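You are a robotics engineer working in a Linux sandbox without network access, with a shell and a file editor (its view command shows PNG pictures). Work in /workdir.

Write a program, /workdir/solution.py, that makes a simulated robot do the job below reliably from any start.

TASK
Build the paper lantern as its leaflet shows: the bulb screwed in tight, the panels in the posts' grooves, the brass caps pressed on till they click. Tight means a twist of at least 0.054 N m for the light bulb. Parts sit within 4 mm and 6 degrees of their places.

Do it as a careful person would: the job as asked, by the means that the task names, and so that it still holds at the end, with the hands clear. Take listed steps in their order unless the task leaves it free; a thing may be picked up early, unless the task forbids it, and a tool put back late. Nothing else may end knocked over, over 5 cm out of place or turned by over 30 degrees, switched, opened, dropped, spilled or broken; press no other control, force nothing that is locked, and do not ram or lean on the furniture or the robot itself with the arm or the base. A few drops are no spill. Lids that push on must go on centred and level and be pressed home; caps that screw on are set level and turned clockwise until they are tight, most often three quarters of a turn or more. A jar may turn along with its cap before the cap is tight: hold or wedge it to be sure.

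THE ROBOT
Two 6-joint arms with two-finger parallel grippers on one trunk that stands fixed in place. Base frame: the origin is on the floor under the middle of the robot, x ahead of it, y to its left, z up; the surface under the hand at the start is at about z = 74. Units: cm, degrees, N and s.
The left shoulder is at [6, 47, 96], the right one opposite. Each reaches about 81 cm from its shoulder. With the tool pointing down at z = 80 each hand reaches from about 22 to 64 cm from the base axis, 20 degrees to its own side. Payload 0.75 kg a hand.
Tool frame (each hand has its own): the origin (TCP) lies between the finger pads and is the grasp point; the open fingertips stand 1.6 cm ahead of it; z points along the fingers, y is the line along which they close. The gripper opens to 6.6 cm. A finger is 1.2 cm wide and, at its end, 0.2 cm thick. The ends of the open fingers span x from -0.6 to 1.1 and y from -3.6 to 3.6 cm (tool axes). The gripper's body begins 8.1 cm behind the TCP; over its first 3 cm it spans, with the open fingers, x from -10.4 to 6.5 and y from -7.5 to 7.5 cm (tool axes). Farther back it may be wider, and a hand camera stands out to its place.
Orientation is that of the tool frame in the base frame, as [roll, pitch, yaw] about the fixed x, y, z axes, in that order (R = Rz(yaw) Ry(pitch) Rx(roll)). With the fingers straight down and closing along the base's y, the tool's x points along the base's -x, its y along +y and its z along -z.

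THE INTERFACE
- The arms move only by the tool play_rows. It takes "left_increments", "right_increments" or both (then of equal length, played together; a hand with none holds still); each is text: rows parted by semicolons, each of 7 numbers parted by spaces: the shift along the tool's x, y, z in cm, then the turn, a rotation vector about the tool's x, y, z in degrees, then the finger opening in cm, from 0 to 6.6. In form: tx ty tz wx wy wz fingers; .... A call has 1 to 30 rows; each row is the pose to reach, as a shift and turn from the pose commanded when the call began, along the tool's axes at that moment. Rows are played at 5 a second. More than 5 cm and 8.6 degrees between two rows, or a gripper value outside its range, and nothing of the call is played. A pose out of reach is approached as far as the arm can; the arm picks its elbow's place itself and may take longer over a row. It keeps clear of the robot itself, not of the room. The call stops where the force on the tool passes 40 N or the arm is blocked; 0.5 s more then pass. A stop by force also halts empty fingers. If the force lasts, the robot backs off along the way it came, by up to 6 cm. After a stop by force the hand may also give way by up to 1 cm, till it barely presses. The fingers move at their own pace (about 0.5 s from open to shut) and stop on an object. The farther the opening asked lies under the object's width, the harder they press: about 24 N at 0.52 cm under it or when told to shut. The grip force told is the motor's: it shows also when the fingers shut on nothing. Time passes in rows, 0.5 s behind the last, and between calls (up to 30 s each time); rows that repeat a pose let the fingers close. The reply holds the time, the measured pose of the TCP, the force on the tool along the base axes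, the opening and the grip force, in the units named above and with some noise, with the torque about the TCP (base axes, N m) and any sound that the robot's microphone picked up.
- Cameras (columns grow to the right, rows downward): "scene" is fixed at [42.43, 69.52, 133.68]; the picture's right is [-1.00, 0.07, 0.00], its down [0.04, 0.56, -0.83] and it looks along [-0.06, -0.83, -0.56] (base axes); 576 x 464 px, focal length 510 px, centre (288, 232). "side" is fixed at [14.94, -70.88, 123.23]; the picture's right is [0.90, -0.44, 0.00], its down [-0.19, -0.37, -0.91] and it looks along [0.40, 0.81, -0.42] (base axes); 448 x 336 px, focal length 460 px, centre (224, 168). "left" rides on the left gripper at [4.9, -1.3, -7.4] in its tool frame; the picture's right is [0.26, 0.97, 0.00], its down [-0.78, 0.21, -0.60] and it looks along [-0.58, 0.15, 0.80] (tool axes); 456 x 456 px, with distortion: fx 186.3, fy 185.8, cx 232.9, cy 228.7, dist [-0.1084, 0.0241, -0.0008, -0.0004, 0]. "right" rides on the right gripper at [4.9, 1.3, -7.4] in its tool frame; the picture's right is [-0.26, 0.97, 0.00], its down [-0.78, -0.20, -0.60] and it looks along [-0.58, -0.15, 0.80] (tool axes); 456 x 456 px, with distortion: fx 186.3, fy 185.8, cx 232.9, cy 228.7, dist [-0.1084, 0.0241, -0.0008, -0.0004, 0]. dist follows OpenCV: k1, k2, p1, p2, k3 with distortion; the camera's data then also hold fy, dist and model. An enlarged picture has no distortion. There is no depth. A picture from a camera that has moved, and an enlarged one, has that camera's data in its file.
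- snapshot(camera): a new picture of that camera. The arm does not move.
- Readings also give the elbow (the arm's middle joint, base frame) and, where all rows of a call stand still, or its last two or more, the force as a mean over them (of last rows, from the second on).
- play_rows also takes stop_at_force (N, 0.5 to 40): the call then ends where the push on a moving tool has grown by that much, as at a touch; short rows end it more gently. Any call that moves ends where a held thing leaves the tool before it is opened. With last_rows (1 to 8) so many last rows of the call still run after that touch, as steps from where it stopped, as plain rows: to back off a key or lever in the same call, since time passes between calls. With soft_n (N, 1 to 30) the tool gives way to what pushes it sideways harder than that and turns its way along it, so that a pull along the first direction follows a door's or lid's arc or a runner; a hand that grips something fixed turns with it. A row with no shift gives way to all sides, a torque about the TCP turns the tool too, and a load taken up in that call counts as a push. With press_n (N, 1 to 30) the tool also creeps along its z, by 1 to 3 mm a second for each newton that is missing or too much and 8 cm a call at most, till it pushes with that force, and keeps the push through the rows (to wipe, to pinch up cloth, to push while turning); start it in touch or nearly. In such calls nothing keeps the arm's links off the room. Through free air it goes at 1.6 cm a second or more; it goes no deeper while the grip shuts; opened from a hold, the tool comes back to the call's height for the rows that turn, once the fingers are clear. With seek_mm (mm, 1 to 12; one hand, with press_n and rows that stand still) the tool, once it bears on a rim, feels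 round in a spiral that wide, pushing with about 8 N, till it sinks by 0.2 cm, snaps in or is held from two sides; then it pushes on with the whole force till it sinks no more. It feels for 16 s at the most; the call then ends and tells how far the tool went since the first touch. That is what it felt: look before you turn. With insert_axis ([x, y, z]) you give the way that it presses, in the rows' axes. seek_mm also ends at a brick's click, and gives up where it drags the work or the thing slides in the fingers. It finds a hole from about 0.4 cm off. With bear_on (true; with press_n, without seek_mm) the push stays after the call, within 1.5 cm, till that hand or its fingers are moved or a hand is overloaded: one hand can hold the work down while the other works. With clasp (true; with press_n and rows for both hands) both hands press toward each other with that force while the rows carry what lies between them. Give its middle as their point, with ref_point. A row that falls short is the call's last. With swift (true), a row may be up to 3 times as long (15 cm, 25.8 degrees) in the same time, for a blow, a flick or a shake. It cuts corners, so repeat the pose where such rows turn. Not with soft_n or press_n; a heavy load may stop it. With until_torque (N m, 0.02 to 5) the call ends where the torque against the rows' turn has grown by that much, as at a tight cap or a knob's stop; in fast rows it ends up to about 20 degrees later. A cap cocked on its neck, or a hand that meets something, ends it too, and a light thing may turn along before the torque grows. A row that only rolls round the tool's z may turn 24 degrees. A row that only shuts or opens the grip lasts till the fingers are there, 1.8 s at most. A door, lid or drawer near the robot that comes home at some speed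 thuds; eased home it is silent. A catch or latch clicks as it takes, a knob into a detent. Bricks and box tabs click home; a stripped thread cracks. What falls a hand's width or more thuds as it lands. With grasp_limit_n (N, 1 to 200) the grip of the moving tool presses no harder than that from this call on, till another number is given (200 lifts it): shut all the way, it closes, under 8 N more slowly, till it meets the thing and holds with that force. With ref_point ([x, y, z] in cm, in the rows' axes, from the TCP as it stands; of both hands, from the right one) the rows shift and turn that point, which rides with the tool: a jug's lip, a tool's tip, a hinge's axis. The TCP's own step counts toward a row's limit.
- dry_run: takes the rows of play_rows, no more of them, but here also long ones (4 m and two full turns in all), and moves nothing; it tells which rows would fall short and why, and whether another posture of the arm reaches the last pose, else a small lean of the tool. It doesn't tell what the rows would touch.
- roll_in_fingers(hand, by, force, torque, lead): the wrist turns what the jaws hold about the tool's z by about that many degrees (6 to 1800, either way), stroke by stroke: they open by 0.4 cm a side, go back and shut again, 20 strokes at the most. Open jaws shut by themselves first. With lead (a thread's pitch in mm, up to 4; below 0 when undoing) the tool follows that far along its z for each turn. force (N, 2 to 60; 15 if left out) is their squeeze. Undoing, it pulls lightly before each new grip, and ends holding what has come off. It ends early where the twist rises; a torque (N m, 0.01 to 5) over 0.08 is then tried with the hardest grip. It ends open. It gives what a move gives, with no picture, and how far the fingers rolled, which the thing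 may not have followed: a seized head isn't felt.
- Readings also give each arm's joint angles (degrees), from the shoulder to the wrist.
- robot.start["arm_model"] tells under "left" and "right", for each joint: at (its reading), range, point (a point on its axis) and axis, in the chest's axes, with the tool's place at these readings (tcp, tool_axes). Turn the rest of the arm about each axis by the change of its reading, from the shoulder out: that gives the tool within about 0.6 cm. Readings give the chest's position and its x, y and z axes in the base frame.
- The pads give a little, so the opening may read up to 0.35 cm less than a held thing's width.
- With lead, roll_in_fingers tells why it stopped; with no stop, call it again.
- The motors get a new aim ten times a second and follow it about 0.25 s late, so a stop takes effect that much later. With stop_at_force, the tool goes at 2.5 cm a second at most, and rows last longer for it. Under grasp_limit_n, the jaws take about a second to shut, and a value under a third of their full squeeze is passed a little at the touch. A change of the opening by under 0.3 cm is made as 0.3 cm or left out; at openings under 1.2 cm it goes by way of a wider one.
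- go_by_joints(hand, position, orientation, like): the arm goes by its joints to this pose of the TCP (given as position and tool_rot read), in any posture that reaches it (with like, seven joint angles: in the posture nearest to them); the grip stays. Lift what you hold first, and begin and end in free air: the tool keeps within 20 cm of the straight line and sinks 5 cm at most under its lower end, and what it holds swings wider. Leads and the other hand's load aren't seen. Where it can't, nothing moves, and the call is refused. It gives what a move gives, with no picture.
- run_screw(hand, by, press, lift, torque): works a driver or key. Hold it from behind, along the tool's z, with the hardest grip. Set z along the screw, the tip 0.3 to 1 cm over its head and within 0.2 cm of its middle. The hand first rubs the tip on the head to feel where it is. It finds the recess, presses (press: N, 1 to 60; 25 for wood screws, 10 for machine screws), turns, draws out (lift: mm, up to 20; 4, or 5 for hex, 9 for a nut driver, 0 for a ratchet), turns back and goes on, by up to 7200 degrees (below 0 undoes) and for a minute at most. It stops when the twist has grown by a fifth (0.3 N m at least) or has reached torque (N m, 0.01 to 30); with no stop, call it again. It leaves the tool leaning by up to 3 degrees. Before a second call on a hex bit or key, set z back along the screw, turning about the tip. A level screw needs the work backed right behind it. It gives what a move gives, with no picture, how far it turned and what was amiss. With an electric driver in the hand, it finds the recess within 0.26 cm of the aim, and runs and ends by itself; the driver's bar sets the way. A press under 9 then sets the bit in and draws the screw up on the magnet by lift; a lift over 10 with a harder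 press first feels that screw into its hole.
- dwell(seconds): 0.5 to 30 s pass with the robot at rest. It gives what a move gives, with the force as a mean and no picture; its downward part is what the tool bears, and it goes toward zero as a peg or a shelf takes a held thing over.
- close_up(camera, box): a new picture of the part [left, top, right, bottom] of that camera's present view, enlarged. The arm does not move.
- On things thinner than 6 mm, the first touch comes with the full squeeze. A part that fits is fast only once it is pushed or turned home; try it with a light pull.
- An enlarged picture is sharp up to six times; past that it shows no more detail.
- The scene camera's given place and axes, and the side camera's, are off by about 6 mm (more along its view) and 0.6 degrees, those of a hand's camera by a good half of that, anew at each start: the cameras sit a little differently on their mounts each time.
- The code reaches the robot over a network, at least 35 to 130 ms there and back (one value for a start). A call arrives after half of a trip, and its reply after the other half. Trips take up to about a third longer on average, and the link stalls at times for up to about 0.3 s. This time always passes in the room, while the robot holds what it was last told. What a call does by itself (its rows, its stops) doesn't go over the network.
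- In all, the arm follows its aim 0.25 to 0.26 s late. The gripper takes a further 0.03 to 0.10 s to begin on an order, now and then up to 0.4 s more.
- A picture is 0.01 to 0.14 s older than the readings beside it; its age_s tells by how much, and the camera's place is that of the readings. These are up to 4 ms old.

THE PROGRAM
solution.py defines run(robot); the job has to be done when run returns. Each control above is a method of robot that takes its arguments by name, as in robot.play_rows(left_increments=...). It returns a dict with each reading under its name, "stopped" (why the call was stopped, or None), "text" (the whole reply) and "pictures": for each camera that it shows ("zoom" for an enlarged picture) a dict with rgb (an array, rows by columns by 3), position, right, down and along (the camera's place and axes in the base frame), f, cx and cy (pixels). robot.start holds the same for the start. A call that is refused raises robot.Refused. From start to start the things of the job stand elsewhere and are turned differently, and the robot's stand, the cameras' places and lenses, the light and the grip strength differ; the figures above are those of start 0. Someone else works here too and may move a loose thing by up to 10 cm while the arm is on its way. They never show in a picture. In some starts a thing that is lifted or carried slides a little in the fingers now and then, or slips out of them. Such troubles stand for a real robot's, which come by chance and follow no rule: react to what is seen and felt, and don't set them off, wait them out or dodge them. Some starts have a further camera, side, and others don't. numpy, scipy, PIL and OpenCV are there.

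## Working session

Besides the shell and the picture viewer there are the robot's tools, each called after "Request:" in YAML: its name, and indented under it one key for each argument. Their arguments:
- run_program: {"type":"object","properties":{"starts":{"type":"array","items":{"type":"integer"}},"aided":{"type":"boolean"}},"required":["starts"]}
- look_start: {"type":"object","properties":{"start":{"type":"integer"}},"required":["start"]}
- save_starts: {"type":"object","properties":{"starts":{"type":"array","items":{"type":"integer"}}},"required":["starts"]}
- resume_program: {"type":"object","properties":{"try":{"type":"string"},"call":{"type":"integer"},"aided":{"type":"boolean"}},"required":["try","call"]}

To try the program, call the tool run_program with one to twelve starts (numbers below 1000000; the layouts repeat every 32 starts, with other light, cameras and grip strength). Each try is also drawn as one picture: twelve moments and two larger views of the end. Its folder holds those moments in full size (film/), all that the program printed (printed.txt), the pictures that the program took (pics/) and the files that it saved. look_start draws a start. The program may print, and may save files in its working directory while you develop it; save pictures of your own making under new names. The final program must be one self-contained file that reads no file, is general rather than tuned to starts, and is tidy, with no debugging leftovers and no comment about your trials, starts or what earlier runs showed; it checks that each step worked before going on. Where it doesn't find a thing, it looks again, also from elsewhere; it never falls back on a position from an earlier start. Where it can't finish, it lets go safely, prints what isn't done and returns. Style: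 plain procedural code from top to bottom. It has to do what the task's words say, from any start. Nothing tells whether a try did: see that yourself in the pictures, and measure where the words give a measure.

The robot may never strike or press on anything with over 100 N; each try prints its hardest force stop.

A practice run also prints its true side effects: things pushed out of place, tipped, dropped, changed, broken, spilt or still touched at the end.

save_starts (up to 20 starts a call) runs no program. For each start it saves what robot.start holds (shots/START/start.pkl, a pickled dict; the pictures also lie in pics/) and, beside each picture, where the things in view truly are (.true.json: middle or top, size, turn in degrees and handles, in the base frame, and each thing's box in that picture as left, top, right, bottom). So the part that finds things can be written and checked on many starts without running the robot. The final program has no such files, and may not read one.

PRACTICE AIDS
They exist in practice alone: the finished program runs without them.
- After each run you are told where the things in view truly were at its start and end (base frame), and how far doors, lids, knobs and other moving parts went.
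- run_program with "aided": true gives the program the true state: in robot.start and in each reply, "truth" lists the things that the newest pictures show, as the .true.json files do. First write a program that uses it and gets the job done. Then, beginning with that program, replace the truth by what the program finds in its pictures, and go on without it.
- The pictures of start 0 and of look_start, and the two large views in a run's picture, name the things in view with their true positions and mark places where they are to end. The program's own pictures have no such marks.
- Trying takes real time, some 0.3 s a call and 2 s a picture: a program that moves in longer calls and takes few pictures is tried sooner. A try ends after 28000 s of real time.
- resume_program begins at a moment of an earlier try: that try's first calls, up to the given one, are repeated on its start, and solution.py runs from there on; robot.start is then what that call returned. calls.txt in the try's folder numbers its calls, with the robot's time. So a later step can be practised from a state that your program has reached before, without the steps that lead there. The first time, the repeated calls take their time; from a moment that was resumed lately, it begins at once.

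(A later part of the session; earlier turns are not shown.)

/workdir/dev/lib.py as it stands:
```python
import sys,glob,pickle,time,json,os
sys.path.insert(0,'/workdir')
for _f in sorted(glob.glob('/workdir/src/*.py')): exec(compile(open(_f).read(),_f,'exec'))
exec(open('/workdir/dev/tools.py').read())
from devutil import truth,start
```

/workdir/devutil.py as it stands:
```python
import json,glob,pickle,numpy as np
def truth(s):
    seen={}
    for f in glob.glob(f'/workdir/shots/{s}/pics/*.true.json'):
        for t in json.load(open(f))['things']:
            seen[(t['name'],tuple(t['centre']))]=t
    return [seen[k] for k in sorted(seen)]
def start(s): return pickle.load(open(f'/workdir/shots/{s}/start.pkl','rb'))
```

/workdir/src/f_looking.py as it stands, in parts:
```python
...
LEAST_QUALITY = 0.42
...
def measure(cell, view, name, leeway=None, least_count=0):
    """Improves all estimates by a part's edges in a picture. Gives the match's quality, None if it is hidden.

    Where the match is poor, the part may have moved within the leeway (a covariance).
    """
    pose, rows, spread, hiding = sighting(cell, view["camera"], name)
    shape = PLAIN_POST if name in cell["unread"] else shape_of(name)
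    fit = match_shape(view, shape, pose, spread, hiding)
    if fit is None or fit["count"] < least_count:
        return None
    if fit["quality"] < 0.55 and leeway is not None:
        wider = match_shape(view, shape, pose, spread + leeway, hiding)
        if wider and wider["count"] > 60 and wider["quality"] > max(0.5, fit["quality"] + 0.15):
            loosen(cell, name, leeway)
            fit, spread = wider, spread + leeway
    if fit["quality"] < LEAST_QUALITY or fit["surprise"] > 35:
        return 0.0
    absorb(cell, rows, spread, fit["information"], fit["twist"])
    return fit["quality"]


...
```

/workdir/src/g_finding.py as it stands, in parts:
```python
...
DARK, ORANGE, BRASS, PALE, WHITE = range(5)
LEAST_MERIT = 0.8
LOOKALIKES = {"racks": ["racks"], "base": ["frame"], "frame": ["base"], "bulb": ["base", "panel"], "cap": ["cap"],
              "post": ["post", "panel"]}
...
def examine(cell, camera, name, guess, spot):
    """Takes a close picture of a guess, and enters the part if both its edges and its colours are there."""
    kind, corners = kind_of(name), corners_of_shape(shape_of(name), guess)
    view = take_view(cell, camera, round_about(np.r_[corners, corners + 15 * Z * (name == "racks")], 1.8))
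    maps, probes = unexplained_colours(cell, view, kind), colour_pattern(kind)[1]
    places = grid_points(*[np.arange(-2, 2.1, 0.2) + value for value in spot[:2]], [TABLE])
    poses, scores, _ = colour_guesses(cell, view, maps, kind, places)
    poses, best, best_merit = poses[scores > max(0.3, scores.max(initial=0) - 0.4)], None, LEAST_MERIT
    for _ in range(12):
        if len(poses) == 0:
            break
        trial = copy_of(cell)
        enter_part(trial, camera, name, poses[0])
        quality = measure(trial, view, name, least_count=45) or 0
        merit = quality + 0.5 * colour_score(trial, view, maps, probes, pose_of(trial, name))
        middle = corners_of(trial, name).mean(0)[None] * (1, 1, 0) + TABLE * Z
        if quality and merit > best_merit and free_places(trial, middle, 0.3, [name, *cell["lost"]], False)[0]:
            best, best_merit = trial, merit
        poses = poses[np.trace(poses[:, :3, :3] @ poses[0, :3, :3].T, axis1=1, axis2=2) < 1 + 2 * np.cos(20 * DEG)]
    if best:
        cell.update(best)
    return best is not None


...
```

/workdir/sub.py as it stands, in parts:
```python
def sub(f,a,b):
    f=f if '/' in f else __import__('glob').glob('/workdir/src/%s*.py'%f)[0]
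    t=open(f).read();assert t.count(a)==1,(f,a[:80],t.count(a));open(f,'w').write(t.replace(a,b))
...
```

```bash
cd /workdir && cat src/k_*.py src/l_*.py; cat dev/harness.py dev/s_full.py; cat build.py lg
```

```text
# ---------------------------------------------------------------- a site where the arms can build
# The base seldom lies where all its sides can be reached, so it is moved first, and what is in the way before it.

def imagine_built(cell, site, kind):
    """The cell as it will be, with the base at a site, when the parts of a kind have their turn."""
    trial = copy_of(cell)
    trial["poses"]["base"] = site
    for earlier in list(GOALS)[:list(GOALS).index(kind)]:
        for name, goals in zip(parts(cell, earlier), GOALS[earlier]):
            trial["poses"][name], trial["parents"][name] = goals[0], "base"
    return trial


def fitting_ease(cell, kind, sites, most):
    """For each site, how easily the posts or the panels get there, each to the seat that suits it."""
    names = parts(cell, kind)
    table = np.full((len(names), 4, len(sites)), -30.0)
    for hand in HANDS:
        taking = np.array([ease_of_taking(cell, hand, name) for name in names])
        tried = np.where((taking >= np.sort(taking)[:, -60:-59]) & np.isfinite(taking), 0, -np.inf).max(0)
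        for k, goals in enumerate(GOALS[kind]):
            goals = goals if most else goals[:2]
            costs = np.tile(drop_costs(goals), len(sites))[:, None]
            there = ease(cell, hand, names[0], (sites[:, None] @ goals).reshape(-1, 4, 4), "held", tried - costs, RISE[kind], most)
            there = there.reshape(len(sites), len(goals), -1).max(1)
            table[:, k] = np.maximum(table[:, k], (taking[:, None] + there).max(2))
    return np.max([table[range(len(names)), order].sum(0) for order in itertools.permutations(range(4), len(names))], 0)


def distances_to(cell, name, sites):
    return gaps([(sites, SHAPES["base"]["boxes"])], box_list([(pose_of(cell, name), shape_of(name)["boxes"])]))


def best_taking(cell, name):
    return max(ease_of_taking(cell, hand, name).max() for hand in HANDS)


def in_the_way(cell, site):
    """The loose parts that lie on a site, or that could no longer be taken with the lantern standing there."""
    return [name for name in parts(cell, "frame", "bulb", "cap") if distances_to(cell, name, site[None])[0] < 0.8 or (
        best_taking(imagine_built(cell, site, kind_of(name)), name) < min(-6, best_taking(cell, name) - 2))]


def best_clearing(cell, name, site):
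    """The best move that takes a part off a site."""
    kept_free = dict(cell, reserved=[(site, np.array([block(9, 9, 0, 20)], float))])
    return best_relay(kept_free, name, site @ np.concatenate(GOALS[kind_of(name)]), imagine_built(cell, site, kind_of(name)))


def site_ease(cell, site):
    clear = copy_of(cell)
    moved = in_the_way(cell, site)
    result = sum(max(best_taking(cell, name), -60) - RELAY_COST for name in moved)
    result -= 60 * ("frame" in moved and best_clearing(cell, "frame", site)[0] == -np.inf)
    for name in moved:
        del clear["poses"][name]
    for name in parts(clear, "bulb", "frame", "cap"):
        result += max(best_taking(imagine_built(clear, site, kind_of(name)), name), -60) / 2
    if not np.allclose(site, pose_of(cell, "base")):
        result += max(best_move(clear, "base", site @ turn_z(all_round(4)))[0], -2 * RELAY_COST) - RELAY_COST
    over = site @ shift(0, 0, BULB_TIGHT + 6.5)
    result -= 60 * (max(free_stroke(imagine_built(clear, site, "bulb"), hand, over)[0] for hand in HANDS) < 50 * DEG)
    return result + sum(fitting_ease(imagine_built(clear, site, kind), kind, site[None], 1200)[0] for kind in ("post", "panel"))


def choose_site(cell):
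    rack = pose_of(cell, "racks")
    sites = (shift(*table_spots(cell, 1.5).T)[:, None] @ turn_z(all_round(6, np.pi / 2))).reshape(-1, 4, 4)
    fixed = box_list(cell["scenery"] + loose_bodies(cell, parts(cell, *RESTS)))
    within_edge = apply(inverse(rack) @ sites, np.c_[7 * CORNERS, np.zeros(4)])[..., 0].min(1) > TABLE_EDGE
    sites = np.r_[[pose_of(cell, "base")], sites[within_edge & (gaps([(sites, SHAPES["base"]["boxes"])], fixed) > 0.9)]]
    upright = sites @ shift(0, 0, BULB_TIGHT + 5.5)
    scores = np.max([reach_ease(cell, hand, upright[:, None] @ tool_turn(all_round(3), 0), 1, 35 * DEG).max(1) for hand in HANDS], 0)
    sites, scores = sites[np.isfinite(scores)], scores[np.isfinite(scores)]
    for name in parts(cell, "frame", "bulb", "cap"):
        distance = distances_to(cell, name, sites)
        scores -= np.clip((4 - distance) / 3, 0, 1) * (RELAY_COST if best_taking(cell, name) > -np.inf else 30)
    unbuilt = imagine_built(cell, shift(0, 0, -50), "panel")
    scores += np.concatenate([fitting_ease(unbuilt, "panel", sites[k:k + 200], 0) for k in range(0, len(sites), 200)])
    scores += RELAY_COST * np.isclose(sites, pose_of(cell, "base")).all((1, 2))
    best, best_ease = None, -np.inf
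    for count in range(40):
        if not scores.max(initial=-np.inf) - 7 > best_ease or (count >= 10 and best_ease > -40):
            break
        site = sites[np.argmax(scores)]
        best_ease, best = max((best_ease, best), (site_ease(cell, site), site), key=lambda pair: pair[0])
        turns = np.abs(wrap(heading(sites[:, :3, 0]) - heading(site[:3, 0]), np.pi / 2))
        scores[np.linalg.norm(sites[:, :2, 3] - site[:2, 3], axis=1) + 10 * turns < 4] = -np.inf
    insist(best is not None, "there is no site within reach")
    return best


def clear_site(cell, site):
    for _ in range(16):
        locate_lost(cell)
        names = [name for name in parts(cell, *GOALS) if holder_of(cell, name)] or in_the_way(cell, site)
        if not names:
            return
        (score, hand, grip, place), name = max(((best_clearing(cell, name, site), name) for name in names),
                                               key=lambda move: move[0][0])
        insist(score > -np.inf, f"{name} cannot be moved out of the way")
        if holder_of(cell, name):
            put_down(cell, hand, place)
        else:
            pick_up(cell, hand, name, grip)


def set_base(cell, site):
    """Clears the site and puts the base there."""
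    clear_site(cell, site)
    goals = site @ turn_z(all_round(4))
    for _ in range(3):
        misses = np.linalg.norm(apply(goals, (7, 7, 0)) - apply(pose_of(cell, "base"), (7, 7, 0)), axis=1)
        if misses.min() < 1.0 and np.linalg.norm(site[:3, 3] - pose_of(cell, "base")[:3, 3]) < 0.7:
            return
        hand, k = fetch(cell, "base", goals)
        put_down(cell, hand, goals[k])
        locate_lost(cell)


# ---------------------------------------------------------------- the job

SETTERS = {"bulb": set_bulb, "post": set_post, "panel": set_panel, "frame": set_top_frame, "cap": set_cap}


def park(cell):
    for hand in HANDS:
        travel(cell, hand, PARKED[hand], opening=None if cell["arms"][hand]["holds"] else 6.6)


def find(cell, names):
    missing = find_parts(cell, [name for name in names if name not in cell["poses"]])
    insist(not missing, " and ".join(missing) + " not found")


def survey(cell):
    """Finds the kit, and learns from the base where the hands and the cameras really are."""
    persist(cell, find, ["base"])
    for camera in fixed_cameras(cell):
        look(cell, camera, ["base"], round_about(corners_of(cell, "base"), 3))
    persist(cell, find, ["racks"])
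    set_scenery(cell)
    fill_racks(cell)
    for camera in fixed_cameras(cell):
        look(cell, camera, list(SLOTS), round_about(np.concatenate([corners_of(cell, name) for name in SLOTS]), 2))
    for hand in HANDS:
        persist(cell, calibrate, hand)
        travel(cell, hand, PARKED[hand])
    persist(cell, read_grooves)
    park(cell)
    set_scenery(cell)
    persist(cell, check_places, ["base"])
    persist(cell, find, KIT)


def next_pair(cell, kind):
    """Which part to fit next and where, so that the others can still be fitted; seats far from the arms come first."""
    names = [name for name in KIT if kind_of(name) == kind and name not in cell["fitted"].values()]
    seats = [k for k in range(len(GOALS[kind])) if (kind, k) not in cell["fitted"]]
    for name in names:
        if holder_of(cell, name):
            return name, cell["bound for"]
    goals = [seat(cell, local) for local in GOALS[kind]]
    moves = {(name, k): best_move(cell, name, goals[k], drop_costs(goals[k]), RISE[kind]) for name in names for k in seats}
    floor = -3 * RELAY_COST if kind in RESTS else -40
    pairs = max((list(zip(names, order)) for order in itertools.permutations(seats)),
                key=lambda pairs: sum(max(moves[pair][0], floor) for pair in pairs))
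    name, cell["bound for"] = max(pairs, key=lambda pair: max(moves[pair][0], -100) / 3 + np.linalg.norm(
        goals[pair[1]][0, :2, 3] - SHOULDER[moves[pair][1]][:2, 3]) * (kind == "post"))
    return name, cell["bound for"]


def is_seated(cell, name, k):
    """Looks whether a part that has been let go of is at its seat."""
    kind = kind_of(name)
    points = shape_of(name)["boxes"][0]
    seen = sharpen(cell, name, "base", points, 0.1, ["base", name])[name] or sharpen(
        cell, name, "base", points, 0.1, ["base", name], min(HANDS, key=lambda hand: np.linalg.norm(
            pose_of(cell, hand)[:3, 3] - pose_of(cell, name)[:3, 3])))[name]
    offset = inverse(seat(cell, GOALS[kind][k][0])) @ pose_of(cell, name)
    return bool(seen) and np.linalg.norm(offset[:3, 3]) < (0.7 if kind in LYING else 0.4) and offset[2, 2] > np.cos(10 * DEG)


def fit_next(cell, kind):
    locate_lost(cell)
    name, k = next_pair(cell, kind)
    SETTERS[kind](cell, name, k)
    insist(is_seated(cell, name, k), f"{name} is not at its seat")
    cell["fitted"][kind, k] = name


def back_off(cell):
    """Opens empty hands and takes the hands out of close quarters."""
    for hand in HANDS:
        arm, tool = cell["arms"][hand], pose_of(cell, hand)
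        if gaps(arm_at(cell, hand, joints(cell, hand)[None]), room(cell))[0] < 1:
            if not arm["holds"]:
                set_fingers(cell, hand, min(6.6, max(arm["opening"], arm["width"] + 1.2)))
            go_straight(cell, hand, shift(0, 0, 2) @ tool if arm["holds"] else tool @ shift(0, 0, -3))


def persist(cell, step, *arguments):
    """Does a step, and begins it again where it meets trouble. Gives what the step gives."""
    for attempt in range(5):
        try:
            if attempt:
                back_off(cell)
            return step(cell, *arguments)
        except RuntimeError as trouble:
            print(f"Trouble: {trouble}.")
    raise RuntimeError("a step has failed again and again")


def build(cell, done):
    for hand in HANDS:
        restate_aim(cell, hand)
    set_scenery(cell)
    park(cell)
    survey(cell)
    persist(cell, set_base, choose_site(cell))
    for kind, seats in GOALS.items():
        for _ in seats:
            persist(cell, fit_next, kind)
            if kind == "cap":
                persist(cell, press_cap, list(cell["fitted"].values())[-1])
        if kind == "bulb":
            persist(cell, screw_bulb)
        done.append(kind)


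def give_up(cell):
    """Puts what a hand still holds back where it came from."""
    for hand in HANDS:
        name = cell["arms"][hand]["holds"]
        if name:
            pose, parent = cell["taken from"][name]
            put_down(cell, hand, pose_of(cell, parent) @ pose)


def run(robot):
    cell, done = start_cell(robot), []
    for stage, arguments in ((build, [done]), (give_up, []), (back_off, []), (park, [])):
        try:
            stage(cell, *arguments)
        except (RuntimeError, robot.Refused) as trouble:
            print(f"Stopped: {trouble}.")
    left = [kind for kind in GOALS if kind not in done]
    print("Not done: " + ", ".join(left) + "." if left else "The lantern is built.")
import re,traceback
DEV={'n':0,'t':0,'log':None,'views':0,'t0':time.time(),'last':None,'cell':None}
def say(*a):
    if DEV['log'] is None: DEV['log']=open('log.txt','w');os.makedirs('views',exist_ok=True)
    print('[%d %.0fs]'%(DEV['n'],DEV['t']),*[('%.2f'%x if isinstance(x,float) else x) for x in a],file=DEV['log'],flush=True)
class Proxy:
    def __init__(s,robot): s.r=robot;s.start=robot.start;s.Refused=robot.Refused
    def __getattr__(s,k):
        def call(**kw):
            try: r=getattr(s.r,k)(**kw)
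            except s.Refused as e: say('REFUSED',k,str(e)[:300]);raise
            DEV['n']+=1;DEV['t']=r.get('time_s',DEV['t']);DEV['last']=r
            if k not in('close_up','snapshot'): DEV.setdefault('calls',[]).append((DEV['n'],k,kw,{a:b for a,b in r.items() if a not in('pictures','text','truth')}))
            extra=[l for l in r['text'].splitlines() if not re.match(r'(time_s|left_|right_|chest|left joints|right joints|left joints allow)',l) and l.strip() and 'joints allow' not in l]
            if k not in('close_up','snapshot') and (r['stopped'] or extra): say('   reply',k,(' | '.join(extra) or r['stopped'])[:300])
            return r
        return call
def bare(cell): return dict(copy_of(cell),robot=None,lenses={k:{a:b for a,b in v.items() if a in('camera','dist','focal','centre','size')} for k,v in cell['lenses'].items()})
def checkpoint(cell,label):
    pickle.dump((DEV['n'],label,bare(cell)),open('cp_%04d.pkl'%DEV['n'],'wb'));say('CHECKPOINT',label)
def restore(robot,path):
    n,label,cell=pickle.load(open(path,'rb'));DEV['n']=n;cell['robot']=robot;note(cell,robot.start)
    for h in HANDS:
        a=cell['arms'][h];a.setdefault('lift',0)
        if 'goal' not in a: a['goal']=joints(cell,h);a['trim']=np.zeros(6)
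    return cell
_take_view=take_view
def take_view(cell,camera,points):
    v=_take_view(cell,camera,points);v['id']=DEV['n'];v['fits']=[]
    if DEV['log'] is None: say('')
    c=bare(cell);c['doubt']=c['doubt'].astype(np.float32) if 0 else c['doubt'][:6*len(c['slots']),:6*len(c['slots'])]
    pickle.dump((c,v),open('views/%04d.pkl'%v['id'],'wb'));Image.fromarray(v['rgb']).save('views/%04d.jpg'%v['id'],quality=88);return v
_match_shape=match_shape
def match_shape(view,shape,pose,spread,screens=()):
    f=_match_shape(view,shape,pose,spread,screens);DEV.setdefault('fits',[]).append((pose,f));return f
_measure=measure
def measure(cell,view,name,leeway=None,**k):
    DEV['fits']=[];q=_measure(cell,view,name,leeway,**k);F=DEV['fits'];wide=bool(q and len(F)>1 and F[1][1] and F[1][1]['quality']==q);pose,f=F[int(wide)]
    if 'id' in view:
        if f:
            say('   see',view['id'],view['camera'].split()[0],name,'q%.2f n%d s%.0f'%(f['quality'],f['count'],f['surprise']),('WIDER' if wide else '') if q else 'REJECTED',f['twist'][:3],(f['twist'][3:]/DEG).round(1))
            view['fits'].append((pose@from_twist(f['twist']),f));Image.fromarray(draw(view,view['fits'])).save('views/%04d.jpg'%view['id'],quality=88)
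        else: say('   see',view['id'],view['camera'].split()[0],name,'hidden')
    return q
def Q(q): return {k:v and round(float(v),2) for k,v in q.items()}
def brief(T): return '%s yaw %.1f tilt %.1f'%(T[:3,3],heading(T[:3,0] if abs(T[2,2])>.7 else T[:3,2])/DEG,np.arccos(np.clip(T[2,2],-1,1))/DEG)
def guarded(f):
    def run(robot):
        try: f(Proxy(robot))
        except Exception: say(traceback.format_exc());print(traceback.format_exc()[-700:])
        pickle.dump(DEV.get('calls'),open('calls.pkl','wb'))
        say('END real %.0fs cpu %.0fs'%(time.time()-DEV['t0'],time.process_time()))
    return run
import sys;sys.path.insert(0,'/workdir')
from devutil import truth as saved_truth,start as saved_start
def which_start(robot):
    for s in range(32):
        if os.path.exists(f'/workdir/shots/{s}') and np.allclose(saved_start(s)['pictures']['scene']['position'],robot.start['pictures']['scene']['position'],atol=.02): return s

def lean_of(T): return 'lean %d az %d'%(round(np.arccos(min(1,-T[2,2]))/DEG*(1 if T[2,0]<=0 else -1)),round(heading(T[:3,2])/DEG))
def rel(cell,name,place):
    t=to_twist(inverse(place)@pose_of(cell,name));return 'mm %s deg %s'%((t[:3]*10).round(1),(t[3:]/DEG).round(1))
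def photo(cell,camera,points,r=1): return take_view(cell,camera+' camera',round_about(points,r))

def traced(name,show=None,after=None):
    f=globals()[name]
    def g(cell,*a,**k):
        if show: say(name,*show(cell,*a,**k))
        r=f(cell,*a,**k)
        if after: say('  ->',name,*after(r,cell,*a,**k))
        return r
    g.__name__=name;globals()[name]=g
def held(cell,h): return cell['arms'][h]['holds']
traced('pick_up',lambda c,h,n,g,*a:(h,n,lean_of(pose_of(c,n)@GRIPS[kind_of(n)]['taken'][g]),'at',GRIPS[kind_of(n)]['held'][g][:3,3],brief(pose_of(c,n))),lambda r,c,h,*a:('width',c['arms'][h]['width']))
traced('put_down',lambda c,h,p:(h,brief(p)))
traced('let_go',lambda c,h,*a:(h,held(c,h),brief(pose_of(c,held(c,h))),lean_of(pose_of(c,h))))
traced('hover',None,lambda r,c,h,p,*a,**k:(rel(c,held(c,h),p),))
traced('ease_in',None,lambda r,c,h,*s,**k:(rel(c,held(c,h),s[-1][0]),'F',s[-1][1],'read',c['arms'][h]['force']))
traced('line_up',None,lambda r,c,h,onto,pts,*a,**k:(onto,'sd %.3f'%point_doubt(c,onto,held(c,h),pts),rel(c,held(c,h),pose_of(c,onto))))
traced('in_grooves',None,lambda r,c,h,side:(r,[apply(inverse(pose_of(c,c['fitted']['post',k%4])),apply(pose_of(c,held(c,h)),PANEL_FEET))[:,:2].round(2).tolist() for k in (side,side+1)]))
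traced('examine',None,lambda r,c,cam,n,g,spot:(cam,n,spot[:2],r,brief(pose_of(c,n)) if r else ''))
traced('choose_site',None,lambda r,c:(brief(r),'cpu %.0f'%time.process_time()))
traced('is_seated',None,lambda r,c,n,k:(n,k,r,rel(c,n,seat(c,GOALS[kind_of(n)][k][0])) if n in c['poses'] else ''))
traced('calibrate',None,lambda r,c,h,*a:(h,c['angles'][h+' offsets']/DEG,'sd',np.sqrt(np.diag(c['doubt'])[slot(c,h+' offsets')])/DEG))
traced('note_grooves',None,lambda r,c,v,n:(n,c['unread'].get(n,'read yaw %.0f'%(heading(pose_of(c,n)[:3,0])/DEG))))
traced('lose',lambda c,n:(n,))
traced('travel',None,None)
_persist=persist
def persist(cell,step,*a):
    say('=====',step.__name__,*[x if isinstance(x,str) else '' for x in a]);r=_persist(cell,step,*a)
    if step.__name__ in('fit_next','set_base','screw_bulb','press_cap'): checkpoint(cell,step.__name__+' '+str(len(cell['fitted'])))
    return r
_print=print
def print(*a,**k):
    if 'file' not in k: say('!!',*a)
    _print(*a,**k)
def layout_of(cell):
    b=pose_of(cell,'base')[:2,3];r=pose_of(cell,'racks')[:2,3]
    d={s:true_parts(saved_truth(s)) for s in range(32) if os.path.exists(f'/workdir/shots/{s}')}
    s=min(d,key=lambda s:np.linalg.norm(d[s]['base'][:2,3]-b)+np.linalg.norm(d[s]['post 1'][:2,3]+(0,7.8)-r)+abs(wrap(heading(d[s]['base'][:3,0])-heading(pose_of(cell,'base')[:3,0]),np.pi/2))*10)
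    return s,d[s]
def compare(cell):
    s,P=layout_of(cell);out=['layout %d'%s]
    for n in KIT:
        if n not in cell['poses']: out.append(n+' MISSING');continue
        T=pose_of(cell,n);k=kind_of(n);m=lambda T:corners_of_shape(SHAPES[k],T).mean(0)
        U=min((P[o] for o in P if kind_of(o)==k),key=lambda U:np.linalg.norm(m(U)-m(T)));ax=2 if k in LYING else 0
        e=np.linalg.norm((m(U)-m(T))[:2]);a=wrap(heading(T[:3,ax])-heading(U[:3,ax]),{'base':np.pi/2,'frame':np.pi,'panel':np.pi}.get(k,2*np.pi))/DEG
        out.append('%s %.1f/%.0f%s'%(n.replace(' ',''),e,a,'<<<' if e>1.2 or abs(a)>8 else ''))
    say('COMPARE',*out)
_survey=survey
def survey(cell):
    try: _survey(cell)
    finally:
        if 'base' in cell['poses'] and 'racks' in cell['poses']: compare(cell)
    checkpoint(cell,'surveyed')
run=guarded(run)
"""build.py            -> final solution.py
build.py dev/x.py ..  -> development build with the harness and these scripts appended"""
import sys,glob
text=''.join(open(f).read() for f in sorted(glob.glob('/workdir/src/*.py')))
if len(sys.argv)>1:
    text+='\n'+''.join(open(f).read()+'\n' for f in ['/workdir/dev/tools.py','/workdir/dev/harness.py']+sys.argv[1:])
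compile(text,'solution.py','exec');open('/workdir/solution.py','w').write(text);print(len(text.splitlines()),'lines')
#!/bin/bash
# lg RUN [see] : the log of a run, without the ordinary sightings
for f in /workdir/runs/$1*/log.txt; do echo "== $f"; if [ -n "$2" ]; then cat $f; else awk '!/   see /||/REJECTED|WIDER/' $f; fi | sed 's/np.float64//g' | cut -c1-230; done
```

```bash
cd /workdir && cat sub.py dev/t_exam.py /tmp/st.py; cat > /tmp/ed4.py <<'E'
from sub import *
sub('f_','''    if fit["quality"] < LEAST_QUALITY or fit["surprise"] > 35:''','''    if fit["quality"] < LEAST_QUALITY - 0.1 * (name == "racks") or fit["surprise"] > 35:''')
sub('g_','LEAST_MERIT = 0.8\n','LEAST_MERIT = {"racks": 0.72, "base": 0.8, "frame": 0.8, "bulb": 0.8, "post": 0.8, "cap": 0.92}\n')
sub('g_','None, LEAST_MERIT\n','None, LEAST_MERIT[kind]\n')
sub('g_','least_count=45','least_count=36')
E
python3 /tmp/ed4.py; python3 build.py dev/s_full.py
```

```text
def sub(f,a,b):
    f=f if '/' in f else __import__('glob').glob('/workdir/src/%s*.py'%f)[0]
    t=open(f).read();assert t.count(a)==1,(f,a[:80],t.count(a));open(f,'w').write(t.replace(a,b))
def setfn(f,name,new):
    """replaces a top-level function"""
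    import re
    f=f if '/' in f else __import__('glob').glob('/workdir/src/%s*.py'%f)[0]
    t=open(f).read();m=re.search(r'^def %s\(.*?(?=\n\n\n|\Z)'%name,t,re.S|re.M);assert m,name
    open(f,'w').write(t[:m.start()]+new.strip('\n')+('\n' if m.end()==len(t) else '')+t[m.end():])
# re-runs examine on all saved examine views of some runs
exec(open('/workdir/dev/lib.py').read())
import re
from multiprocessing import Pool
def cases(runs):
    out=[]
    for run in runs:
      for f in sorted(glob.glob(f'/workdir/runs/{run}_start*/log.txt')):
        d=f.split('/')[-2];s=int(d.split('start')[1])%32
        if d=='023_start0' or d in('024_start1','024_start5'): lim=12
        else: lim=140
        for l in open(f):
            m=re.match(r'\[(\d+) \d+s\] +-> examine (\w+) camera ([a-z]+ ?\d?) +\[ *(\S+) +(\S+) *\] (True|False)',l)
            if m and int(m[1])<lim: out.append((d,s,int(m[1]),m[3].strip(),float(m[4]),float(m[5]),m[6]))
    return out
def one(case):
    global take_view,measure
    d,s,n,name,x,y,old=case;c,v=loadview(d+'/',n) if 0 else (None,None)
    c,v=pickle.load(open(f'/workdir/runs/{d}/views/%04d.pkl'%n,'rb'));P=np.zeros((216,216));k=len(c['doubt']);P[:k,:k]=c['doubt'];c['doubt']=P
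    take_view=lambda *a:v
    if 'racks' in c['poses']: set_scenery(c)
    kind=kind_of(name);T=true_parts(truth(s));mid=lambda T:corners_of_shape(SHAPES[kind],T).mean(0)
    near=min((np.linalg.norm(mid(T[o])[:2]-(x,y)) for o in T if kind_of(o)==kind),default=0)
    DBG.clear();r=examine(c,v['camera'],name,np.eye(4),np.array([x,y,TABLE]))
    e=a=0
    if r and kind!='racks':
        U=min((T[o] for o in T if kind_of(o)==kind),key=lambda U:np.linalg.norm(mid(U)-mid(pose_of(c,name))));e=np.linalg.norm((mid(U)-mid(pose_of(c,name)))[:2])
        ax=2 if kind in LYING else 0;a=wrap(heading(pose_of(c,name)[:3,ax])-heading(U[:3,ax]),{'base':np.pi/2,'frame':np.pi}.get(kind,2*np.pi))/DEG
    return '%s %s:%d %s %s near %.1f -> %s e%.1f a%.0f %s'%('WRONG' if r and (e>1.6 or abs(a)>12) else 'good' if r else 'MISS' if near<3.5 else 'none',d[2:].replace('_start','/'),n,v['camera'][:5],kind,near,r,e,a,' '.join(DBG))
DBG=[]
_cs=colour_score
def colour_score(c,v,m,p,poses):
    r=_cs(c,v,m,p,poses)
    if poses.ndim==2 and DBG and DBG[-1][-1]=='/': DBG[-1]+='c%.2f'%r
    return r
_ms=match_shape
def match_shape(*a,**k):
    f=_ms(*a,**k)
    if f and f['quality']>.38: DBG.append('q%.2f/n%d/s%.0f/'%(f['quality'],f['count'],f['surprise']))
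    return f
if __name__=='__main__':
    with Pool(2) as p: R=p.map(one,cases(sys.argv[1:]),4)
    open('/tmp/exam.txt','w').write('\n'.join(sorted(R))+'\n')
    from collections import Counter;print(Counter(r.split()[0] for r in R))
    print('\n'.join(r[:170] for r in sorted(R) if r[0] in 'WM'))
import re
for cls in ('good','none'):
  o=[]
  for l in open('/tmp/exam.txt'):
    if l.startswith(cls):
        f=[(float(a),float(c)) for a,c in re.findall(r'q([\d.]+)/n\d+/s\d+/c(-?[\d.]+)',l)]
        if f: q,c=max(f,key=lambda x:x[0]+.5*x[1]);o.append((q+.5*c,'%s%.2f+%.2f'%(l.split()[3][:2],q,c)))
  print(cls,*[x for _,x in (sorted(o)[:25] if cls=='good' else sorted(o)[::-1][:12])])
2625 lines
```

Request:
run_program:
  starts: [0,1,2,3]

```text
start 0: the program ran to its end; ended at 236 s after 135 calls; force stops 10, the hardest at 40 N; side effects: none; picture: runs/025_start0/film.png
truly, at the start (base frame, cm): lantern base middle [49.4, 0.5, 76.4], turned 94.0 degrees; lantern post middle [35.5, 23.3, 82.8], turned -90.0 degrees; lantern post middle [35.5, 18.1, 82.8], turned 90.0 degrees; lantern post middle [35.5, 12.9, 82.8], turned 0.0 degrees; lantern post middle [35.5, 7.7, 82.8], turned -90.0 degrees; paper panel middle [47.3, 20.0, 81.1], turned -90.0 degrees; paper panel middle [51.7, 20.0, 81.1], turned -90.0 degrees; paper panel middle [55.3, 20.0, 81.1], turned -90.0 degrees; paper panel middle [59.7, 20.0, 81.1], turned -90.0 degrees; lantern top frame middle [54.3, -17.5, 76.3], turned -88.0 degrees; light bulb middle [41.3, -21.4, 75.5], turned 72.0 degrees; brass post cap middle [32.6, 1.3, 74.8], turned -7.0 degrees; brass post cap middle [42.9, 22.5, 74.8], turned 21.0 degrees; brass post cap middle [29.8, -8.8, 74.8], turned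 36.0 degrees; brass post cap middle [62.2, -6.9, 74.8], turned -163.0 degrees; yellow valve middle [36.6, -29.3, 78.2], turned -90.0 degrees
truly, at the end (base frame, cm): lantern base middle [49.3, 0.8, 76.4], turned 94.0 degrees; lantern post middle [35.5, 23.3, 82.8], turned -90.0 degrees; lantern post middle [35.5, 18.1, 82.8], turned 90.0 degrees; lantern post middle [35.5, 12.9, 82.8], turned 0.0 degrees; lantern post middle [35.5, 7.7, 82.8], turned -90.0 degrees; paper panel middle [47.7, 20.1, 81.1], turned -90.0 degrees; paper panel middle [51.7, 20.1, 81.1], turned -90.0 degrees; paper panel middle [55.3, 20.0, 81.1], turned -90.0 degrees; paper panel middle [59.7, 20.0, 81.1], turned -90.0 degrees; lantern top frame middle [54.3, -17.5, 76.3], turned -88.0 degrees; light bulb middle [41.3, -21.4, 75.5], turned 72.0 degrees; brass post cap middle [32.6, 1.3, 74.8], turned -7.0 degrees; brass post cap middle [42.9, 22.5, 74.8], turned 21.0 degrees; brass post cap middle [29.8, -8.8, 74.8], turned 36.0 degrees; brass post cap middle [62.2, -6.9, 74.8], turned -163.0 degrees; tube shield middle [36.6, -34.8, 78.3], turned 90.0 degrees
Trouble: no free way.
Trouble: no free way.
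Trouble: no free way.
Trouble: no free way.
Trouble: no free way.
Stopped: a step has failed again and again.
Not done: bulb, post, panel, frame, cap.

start 1: the program ran to its end; ended at 290 s after 160 calls; force stops 10, the hardest at 40 N; side effects: lantern base is still touched; picture: runs/025_start1/film.png
truly, at the start (base frame, cm): lantern base middle [54.1, -18.1, 76.4], turned -177.0 degrees; lantern post middle [35.5, 3.3, 82.8], turned -90.0 degrees; lantern post middle [35.5, -1.9, 82.8], turned 90.0 degrees; lantern post middle [35.5, -7.1, 82.8], turned 0.0 degrees; lantern post middle [35.5, -12.3, 82.8], turned -90.0 degrees; paper panel middle [47.3, 0.0, 81.1], turned -90.0 degrees; paper panel middle [51.7, 0.0, 81.1], turned -90.0 degrees; paper panel middle [55.3, 0.0, 81.1], turned -90.0 degrees; paper panel middle [59.7, 0.0, 81.1], turned -90.0 degrees; lantern top frame middle [55.1, -36.8, 76.3], turned -112.0 degrees; light bulb middle [31.8, -36.8, 75.5], turned 71.0 degrees; brass post cap middle [43.0, -27.9, 74.8], turned -53.0 degrees; brass post cap middle [41.8, 6.1, 74.8], turned 105.0 degrees; brass post cap middle [38.3, -30.0, 74.8], turned -10.0 degrees; brass post cap middle [37.3, -18.5, 74.8], turned -93.0 degrees; carousel platter middle [49.5, 21.5, 76.3], turned -90.0 degrees
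truly, at the end (base frame, cm): lantern base middle [51.5, -18.7, 79.3], turned -161.0 degrees; lantern post middle [35.5, 3.3, 82.8], turned -90.0 degrees; lantern post middle [35.5, -1.9, 82.8], turned 90.0 degrees; lantern post middle [35.5, -7.1, 82.8], turned 0.0 degrees; lantern post middle [35.5, -12.3, 82.8], turned -90.0 degrees; paper panel middle [47.3, 0.0, 81.1], turned -90.0 degrees; paper panel middle [51.7, 0.0, 81.1], turned -90.0 degrees; paper panel middle [55.3, 0.0, 81.1], turned -90.0 degrees; paper panel middle [59.7, 0.0, 81.1], turned -90.0 degrees; lantern top frame middle [57.6, -39.5, 76.3], turned -125.0 degrees; light bulb middle [31.8, -36.8, 75.5], turned 71.0 degrees; brass post cap middle [42.7, -27.9, 74.8], turned -143.0 degrees; brass post cap middle [41.8, 6.1, 74.8], turned 105.0 degrees; brass post cap middle [38.3, -30.0, 74.8], turned -10.0 degrees; brass post cap middle [37.3, -18.5, 74.8], turned -93.0 degrees; lantern leaflet middle [82.1, -24.5, 87.3], turned -87.0 degrees
Trouble: the grooves of the posts are not seen.
Trouble: no free way.
Trouble: no free way.
Trouble: no free way.
Trouble: no free way.
Trouble: base is not seen in the hand.
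Stopped: a step has failed again and again.
Stopped: base is not seen in the hand.
Not done: bulb, post, panel, frame, cap.

start 2: the program ran to its end; ended at 211 s after 138 calls; force stops 5, the hardest at 40 N; side effects: lantern base is still touched; picture: runs/025_start2/film.png
truly, at the start (base frame, cm): lantern base middle [49.7, 3.8, 76.4], turned 143.0 degrees; lantern post middle [35.5, 23.3, 82.8], turned -90.0 degrees; lantern post middle [35.5, 18.1, 82.8], turned 90.0 degrees; lantern post middle [35.5, 12.9, 82.8], turned 0.0 degrees; lantern post middle [35.5, 7.7, 82.8], turned -90.0 degrees; paper panel middle [47.3, 20.0, 81.1], turned -90.0 degrees; paper panel middle [51.7, 20.0, 81.1], turned -90.0 degrees; paper panel middle [55.3, 20.0, 81.1], turned -90.0 degrees; paper panel middle [59.7, 20.0, 81.1], turned -90.0 degrees; lantern top frame middle [52.0, -16.2, 76.3], turned -97.0 degrees; light bulb middle [39.2, -13.3, 75.5], turned -69.0 degrees; brass post cap middle [31.2, -12.1, 74.8], turned 54.0 degrees; brass post cap middle [40.0, -20.6, 74.8], turned 67.0 degrees; brass post cap middle [62.8, -3.3, 74.8], turned -24.0 degrees; brass post cap middle [30.6, -4.7, 74.8], turned 25.0 degrees; yellow valve middle [36.6, -29.3, 78.2], turned -90.0 degrees
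truly, at the end (base frame, cm): lantern base middle [48.7, 3.1, 78.5], turned 159.0 degrees; lantern post middle [35.5, 23.3, 82.8], turned -90.0 degrees; lantern post middle [35.5, 18.1, 82.8], turned 90.0 degrees; lantern post middle [35.5, 12.9, 82.8], turned 0.0 degrees; lantern post middle [35.5, 7.7, 82.8], turned -90.0 degrees; paper panel middle [47.3, 20.0, 81.1], turned -90.0 degrees; paper panel middle [51.7, 20.0, 81.1], turned -90.0 degrees; paper panel middle [55.3, 20.0, 81.1], turned -90.0 degrees; paper panel middle [59.7, 20.0, 81.1], turned -90.0 degrees; lantern top frame middle [52.0, -16.2, 76.3], turned -97.0 degrees; light bulb middle [39.2, -13.3, 75.5], turned -69.0 degrees; brass post cap middle [31.2, -12.1, 74.8], turned 54.0 degrees; brass post cap middle [40.0, -20.6, 74.8], turned 67.0 degrees; brass post cap middle [62.8, -3.3, 74.8], turned -24.0 degrees; brass post cap middle [30.6, -4.7, 74.8], turned 25.0 degrees; blue valve middle [53.4, -29.3, 78.2], turned -90.0 degrees
Trouble: no free way.
Trouble: no free way.
Trouble: base is not seen in the hand.
Trouble: base is not seen in the hand.
Trouble: base is not seen in the hand.
Stopped: a step has failed again and again.
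Stopped: base is not seen in the hand.
Not done: bulb, post, panel, frame, cap.

start 3: the program ran to its end; ended at 259 s after 162 calls; force stops 9, the hardest at 40 N; side effects: lantern base is still touched; picture: runs/025_start3/film.png
truly, at the start (base frame, cm): lantern base middle [53.0, -2.2, 76.4], turned 19.0 degrees; lantern post middle [30.5, 18.3, 82.8], turned -90.0 degrees; lantern post middle [30.5, 13.1, 82.8], turned 90.0 degrees; lantern post middle [30.5, 7.9, 82.8], turned 0.0 degrees; lantern post middle [30.5, 2.7, 82.8], turned -90.0 degrees; paper panel middle [42.3, 15.0, 81.1], turned -90.0 degrees; paper panel middle [46.7, 15.0, 81.1], turned -90.0 degrees; paper panel middle [50.3, 15.0, 81.1], turned -90.0 degrees; paper panel middle [54.7, 15.0, 81.1], turned -90.0 degrees; lantern top frame middle [53.3, -20.4, 76.3], turned -96.0 degrees; light bulb middle [39.3, 2.0, 75.5], turned 54.0 degrees; brass post cap middle [41.7, -17.3, 74.8], turned 153.0 degrees; brass post cap middle [36.2, -12.8, 74.8], turned -29.0 degrees; brass post cap middle [40.9, -9.5, 74.8], turned 121.0 degrees; brass post cap middle [39.1, -27.0, 74.8], turned 0.0 degrees; yellow valve middle [31.6, -34.3, 78.2], turned -90.0 degrees
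truly, at the end (base frame, cm): lantern base middle [51.4, -3.5, 76.9], turned -1.0 degrees; lantern post middle [30.5, 18.3, 82.8], turned -90.0 degrees; lantern post middle [30.5, 13.1, 82.8], turned 90.0 degrees; lantern post middle [30.5, 7.9, 82.8], turned 0.0 degrees; lantern post middle [30.5, 2.7, 82.8], turned -90.0 degrees; paper panel middle [42.9, 15.4, 81.1], turned -90.0 degrees; paper panel middle [46.7, 15.0, 81.1], turned -90.0 degrees; paper panel middle [50.3, 15.0, 81.1], turned -90.0 degrees; paper panel middle [54.7, 15.0, 81.1], turned -90.0 degrees; lantern top frame middle [53.3, -20.4, 76.3], turned -96.0 degrees; light bulb middle [25.9, -8.9, 75.5], turned 157.0 degrees; brass post cap middle [41.7, -17.3, 74.8], turned 153.0 degrees; brass post cap middle [36.2, -12.8, 74.8], turned -29.0 degrees; brass post cap middle [40.9, -9.5, 74.8], turned 121.0 degrees; brass post cap middle [39.1, -27.0, 74.8], turned 0.0 degrees; lantern leaflet middle [75.1, 3.6, 87.3], turned -88.0 degrees
Trouble: no free way.
Trouble: no free way.
Trouble: base is not seen in the hand.
Trouble: base is not seen in the hand.
Trouble: no free way.
Stopped: a step has failed again and again.
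Stopped: base is not seen in the hand.
Not done: bulb, post, panel, frame, cap.
```

```bash
cd /workdir && grep -h COMPARE runs/025*/log.txt | cut -c1-330; ./lg 025_start0 | sed -n '/surveyed/,$p' | cut -c1-200 | head -50;  ./lg 025_start2 | sed -n '/surveyed/,$p' | cut -c1-200 | head -50
```

```text
[73 152s] COMPARE layout 0 base 0.3/-0 bulb 0.2/0 frame 0.3/0 post1 0.3/1 post2 0.4/2 post3 0.4/1 post4 0.4/0 panel1 0.4/0 panel2 0.4/0 panel3 0.4/0 panel4 0.4/-0 cap1 0.4/-1 cap2 0.3/0 cap3 0.4/-0 cap4 0.1/-6
[86 166s] COMPARE layout 1 base 0.2/-0 bulb 0.4/1 frame 0.3/0 post1 1.8/-3<<< post2 1.8/-93<<< post3 1.8/-90<<< post4 1.5/171<<< panel1 1.8/-0<<< panel2 1.7/0<<< panel3 1.6/-2<<< panel4 2.0/-0<<< cap1 0.3/2 cap2 0.3/1 cap3 0.3/1 cap4 0.3/0
[70 148s] COMPARE layout 2 base 0.5/0 bulb 0.6/-0 frame 0.6/-0 post1 0.5/1 post2 0.5/1 post3 0.4/-1 post4 0.4/1 panel1 0.4/-0 panel2 0.4/-0 panel3 0.4/-0 panel4 0.4/-0 cap1 0.6/0 cap2 0.5/-0 cap3 0.6/-2 cap4 0.6/-1
[69 138s] COMPARE layout 3 base 0.6/-1 bulb 0.4/1 frame 0.6/-0 post1 0.4/-0 post2 0.3/3 post3 0.2/-0 post4 0.1/-3 panel1 0.4/0 panel2 0.4/0 panel3 0.5/-0 panel4 0.5/-0 cap1 0.5/-1 cap2 0.7/-0 cap3 0.5/0 cap4 0.6/-1
[73 152s] CHECKPOINT surveyed
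[73 152s]   -> choose_site [45.7   6.79 74.03] yaw 0.0 tilt 0.0 cpu 38
[73 152s] ===== set_base 
[73 152s] pick_up left base lean 15 az -41 at [ 0.11 -0.11  4.93] [49.67  0.67 73.99] yaw 3.6 tilt 0.1
[81 175s]   -> line_up None sd 0.243 mm [489.6  15.  747.1] deg [ 1.5  0.5 12.8]
[81 175s]   -> pick_up width 3.04
[81 175s] put_down left [45.7   6.79 74.03] yaw -90.0 tilt 0.0
[84 180s]    reply play_rows stops so far: 1, the hardest at 40 N | stopped in row 19 (left hand): the force on the tool passed its limit at 40 N (the readings are from after the stop); the commanded 
[85 181s]    reply go_by_joints stops so far: 1, the hardest at 40 N
[86 182s]    reply play_rows stops so far: 1, the hardest at 40 N
[87 183s]    reply play_rows stops so far: 2, the hardest at 40 N | stopped in row 4 (left hand): the force on the tool passed its limit at 40 N (the readings are from after the stop); the commanded p
[88 184s]    reply go_by_joints stops so far: 2, the hardest at 40 N
[88 184s] !! Trouble: no free way.
[89 185s]    reply play_rows stops so far: 2, the hardest at 40 N
[89 185s] put_down left [45.7   6.79 74.03] yaw -90.0 tilt 0.0
[92 187s]    reply play_rows stops so far: 3, the hardest at 40 N | stopped in row 3 (left hand): the force on the tool passed its limit at 40 N (the readings are from after the stop); the commanded p
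[93 188s]    reply go_by_joints stops so far: 3, the hardest at 40 N
[94 189s]    reply play_rows stops so far: 3, the hardest at 40 N
[95 190s]    reply play_rows stops so far: 4, the hardest at 40 N | stopped in row 4 (left hand): the force on the tool passed its limit at 40 N (the readings are from after the stop); the commanded p
[96 191s]    reply go_by_joints stops so far: 4, the hardest at 40 N
[96 191s] !! Trouble: no free way.
[97 192s]    reply play_rows stops so far: 4, the hardest at 40 N
[97 192s] put_down left [45.7   6.79 74.03] yaw -90.0 tilt 0.0
[100 195s]    reply play_rows stops so far: 5, the hardest at 40 N | stopped in row 3 (left hand): the force on the tool passed its limit at 40 N (the readings are from after the stop); the commanded 
[101 196s]    reply go_by_joints stops so far: 5, the hardest at 40 N
[102 196s]    reply play_rows stops so far: 5, the hardest at 40 N
[103 198s]    reply play_rows stops so far: 6, the hardest at 40 N | stopped in row 3 (left hand): the force on the tool passed its limit at 40 N (the readings are from after the stop); the commanded 
[104 198s]    reply go_by_joints stops so far: 6, the hardest at 40 N
[104 198s] !! Trouble: no free way.
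[105 200s]    reply play_rows stops so far: 6, the hardest at 40 N
[105 200s] put_down left [45.7   6.79 74.03] yaw -90.0 tilt 0.0
[108 202s]    reply play_rows stops so far: 7, the hardest at 40 N | stopped in row 3 (left hand): the force on the tool passed its limit at 40 N (the readings are from after the stop); the commanded 
[109 203s]    reply go_by_joints stops so far: 7, the hardest at 40 N
[110 204s]    reply play_rows stops so far: 7, the hardest at 40 N
[111 205s]    reply play_rows stops so far: 8, the hardest at 40 N | stopped in row 3 (left hand): the force on the tool passed its limit at 40 N (the readings are from after the stop); the commanded 
[112 206s]    reply go_by_joints stops so far: 8, the hardest at 40 N
[112 206s] !! Trouble: no free way.
[113 207s]    reply play_rows stops so far: 8, the hardest at 40 N
[113 207s] put_down left [45.7   6.79 74.03] yaw -90.0 tilt 0.0
[116 209s]    reply play_rows stops so far: 9, the hardest at 40 N | stopped in row 3 (left hand): the force on the tool passed its limit at 40 N (the readings are from after the stop); the commanded 
[117 210s]    reply go_by_joints stops so far: 9, the hardest at 40 N
[118 211s]    reply play_rows stops so far: 9, the hardest at 40 N
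[119 212s]    reply play_rows stops so far: 10, the hardest at 40 N | stopped in row 3 (left hand): the force on the tool passed its limit at 40 N (the readings are from after the stop); the commanded
[120 213s]    reply go_by_joints stops so far: 10, the hardest at 40 N
[120 213s] !! Trouble: no free way.
[120 213s] !! Stopped: a step has failed again and again.
[120 213s] put_down left [49.64  0.68 73.99] yaw 3.6 tilt 0.1
[124 220s]    reply play_rows stops so far: 10, the hardest at 40 N
[125 220s]   -> line_up None sd 0.070 mm [492.5  11.9 770.6] deg [4.3 3.2 3.6]
[126 222s]    reply play_rows stops so far: 10, the hardest at 40 N
[70 148s] CHECKPOINT surveyed
[70 148s]   -> choose_site [45.18  6.09 74.04] yaw 0.0 tilt 0.0 cpu 38
[70 148s] ===== set_base 
[70 148s] pick_up left base lean 15 az -37 at [-0.   -0.16  4.93] [49.4   3.42 73.98] yaw 53.0 tilt 0.1
[77 168s]   -> line_up None sd 0.299 mm [487.2  44.8 744.6] deg [ 2.3 -0.8 52.8]
[77 168s]   -> pick_up width 3.02
[77 168s] put_down left [45.18  6.09 74.04] yaw 0.0 tilt 0.0
[80 170s]    reply play_rows stops so far: 1, the hardest at 40 N | stopped in row 6 (left hand): the force on the tool passed its limit at 40 N (the readings are from after the stop); the commanded p
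[81 171s]    reply go_by_joints stops so far: 1, the hardest at 40 N
[82 172s]    reply play_rows stops so far: 1, the hardest at 40 N
[83 174s]    reply play_rows stops so far: 2, the hardest at 40 N | stopped in row 6 (left hand): the force on the tool passed its limit at 40 N (the readings are from after the stop); the commanded p
[84 175s]    reply go_by_joints stops so far: 2, the hardest at 40 N
[84 175s] !! Trouble: no free way.
[85 176s]    reply play_rows stops so far: 2, the hardest at 40 N
[85 176s] put_down left [45.18  6.09 74.04] yaw 0.0 tilt 0.0
[88 179s]    reply play_rows stops so far: 3, the hardest at 40 N | stopped in row 7 (left hand): the force on the tool passed its limit at 40 N (the readings are from after the stop); the commanded p
[89 180s]    reply go_by_joints stops so far: 3, the hardest at 40 N
[90 181s]    reply play_rows stops so far: 3, the hardest at 40 N
[91 182s]    reply play_rows stops so far: 4, the hardest at 40 N | stopped in row 3 (left hand): the force on the tool passed its limit at 40 N (the readings are from after the stop); the commanded p
[92 183s]    reply go_by_joints stops so far: 4, the hardest at 40 N
[92 183s] !! Trouble: no free way.
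[93 184s]    reply play_rows stops so far: 4, the hardest at 40 N
[93 184s] put_down left [45.18  6.09 74.04] yaw 0.0 tilt 0.0
[96 187s]    reply play_rows stops so far: 4, the hardest at 40 N
[97 187s]    see 97 scene base q0.08 n517 s2 REJECTED [ 0.06  0.14 -0.06] [ 0.4  0.2 -0.9]
[98 187s]    see 98 side base q0.09 n476 s4 REJECTED [0.05 0.31 0.23] [4.  0.5 0.7]
[99 187s]    see 99 left base q0.24 n311 s10 REJECTED [ 0.06 -0.35 -0.2 ] [-2.9 -1.7 -1.8]
[100 187s]    see 100 right base q0.13 n332 s1 REJECTED [ 0.12 -0.07 -0.09] [-0.9 -1.2  0.5]
[101 187s]    see 101 scene base q0.10 n511 s1 REJECTED [-0.12 -0.92 -0.11] [-8.8  0.8  1.1]
[102 187s]    see 102 side base q0.24 n484 s5 REJECTED [ 0.23 -1.33 -0.73] [-19.1  -2.9   0.8]
[103 187s]    see 103 left base q0.29 n308 s7 REJECTED [ 0.05 -0.28 -0.09] [-3.  -1.8 -2.6]
[103 187s] !! Trouble: base is not seen in the hand.
[104 190s]    reply play_rows stops so far: 4, the hardest at 40 N
[104 190s] put_down left [45.18  6.09 74.04] yaw 0.0 tilt 0.0
[107 192s]    reply play_rows stops so far: 4, the hardest at 40 N
[108 192s]    see 108 scene base q0.16 n451 s11 REJECTED [-0.37 -0.59  0.02] [-5.   3.1  5.9]
[109 192s]    see 109 side base q0.25 n487 s5 REJECTED [ 0.25 -2.03 -0.44] [-18.7  -3.3  -1. ]
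[110 192s]    see 110 left base q0.29 n380 s4 REJECTED [-0.12  0.34 -0.58] [ 7.7  0.8 -2.4]
[111 192s]    see 111 right base q0.19 n373 s12 REJECTED [ 0.02 -3.08 -0.17] [-20.2  -2.3   4.2]
[112 192s]    see 112 scene base q0.12 n406 s3 REJECTED [ 0.04 -2.34  0.37] [-20.3  -0.5   2.9]
[113 192s]    see 113 side base q0.22 n489 s2 REJECTED [ 0.2  -2.03 -0.55] [-18.8  -2.6   0.8]
[114 192s]    see 114 left base q0.28 n323 s2 REJECTED [0.13 0.01 0.32] [ 2.4 -0.8 -2.4]
[114 192s] !! Trouble: base is not seen in the hand.
[115 196s]    reply play_rows stops so far: 4, the hardest at 40 N
[115 196s] put_down left [45.18  6.09 74.04] yaw 0.0 tilt 0.0
[118 198s]    reply play_rows stops so far: 4, the hardest at 40 N
[119 198s]    see 119 scene base q0.17 n414 s9 REJECTED [-0.09 -1.74  0.27] [-9.6  1.   7.3]
[120 198s]    see 120 side base q0.31 n465 s7 REJECTED [ 0.17 -1.28 -0.57] [-7.2 -3.3  5.3]
[121 198s]    see 121 left base q0.31 n310 s2 REJECTED [-0.08  0.36  0.01] [-6.   1.2 -0.1]
[122 198s]    see 122 right base q0.27 n353 s6 REJECTED [-0.   -2.59 -0.46] [-17.8   2.3   3.6]
```

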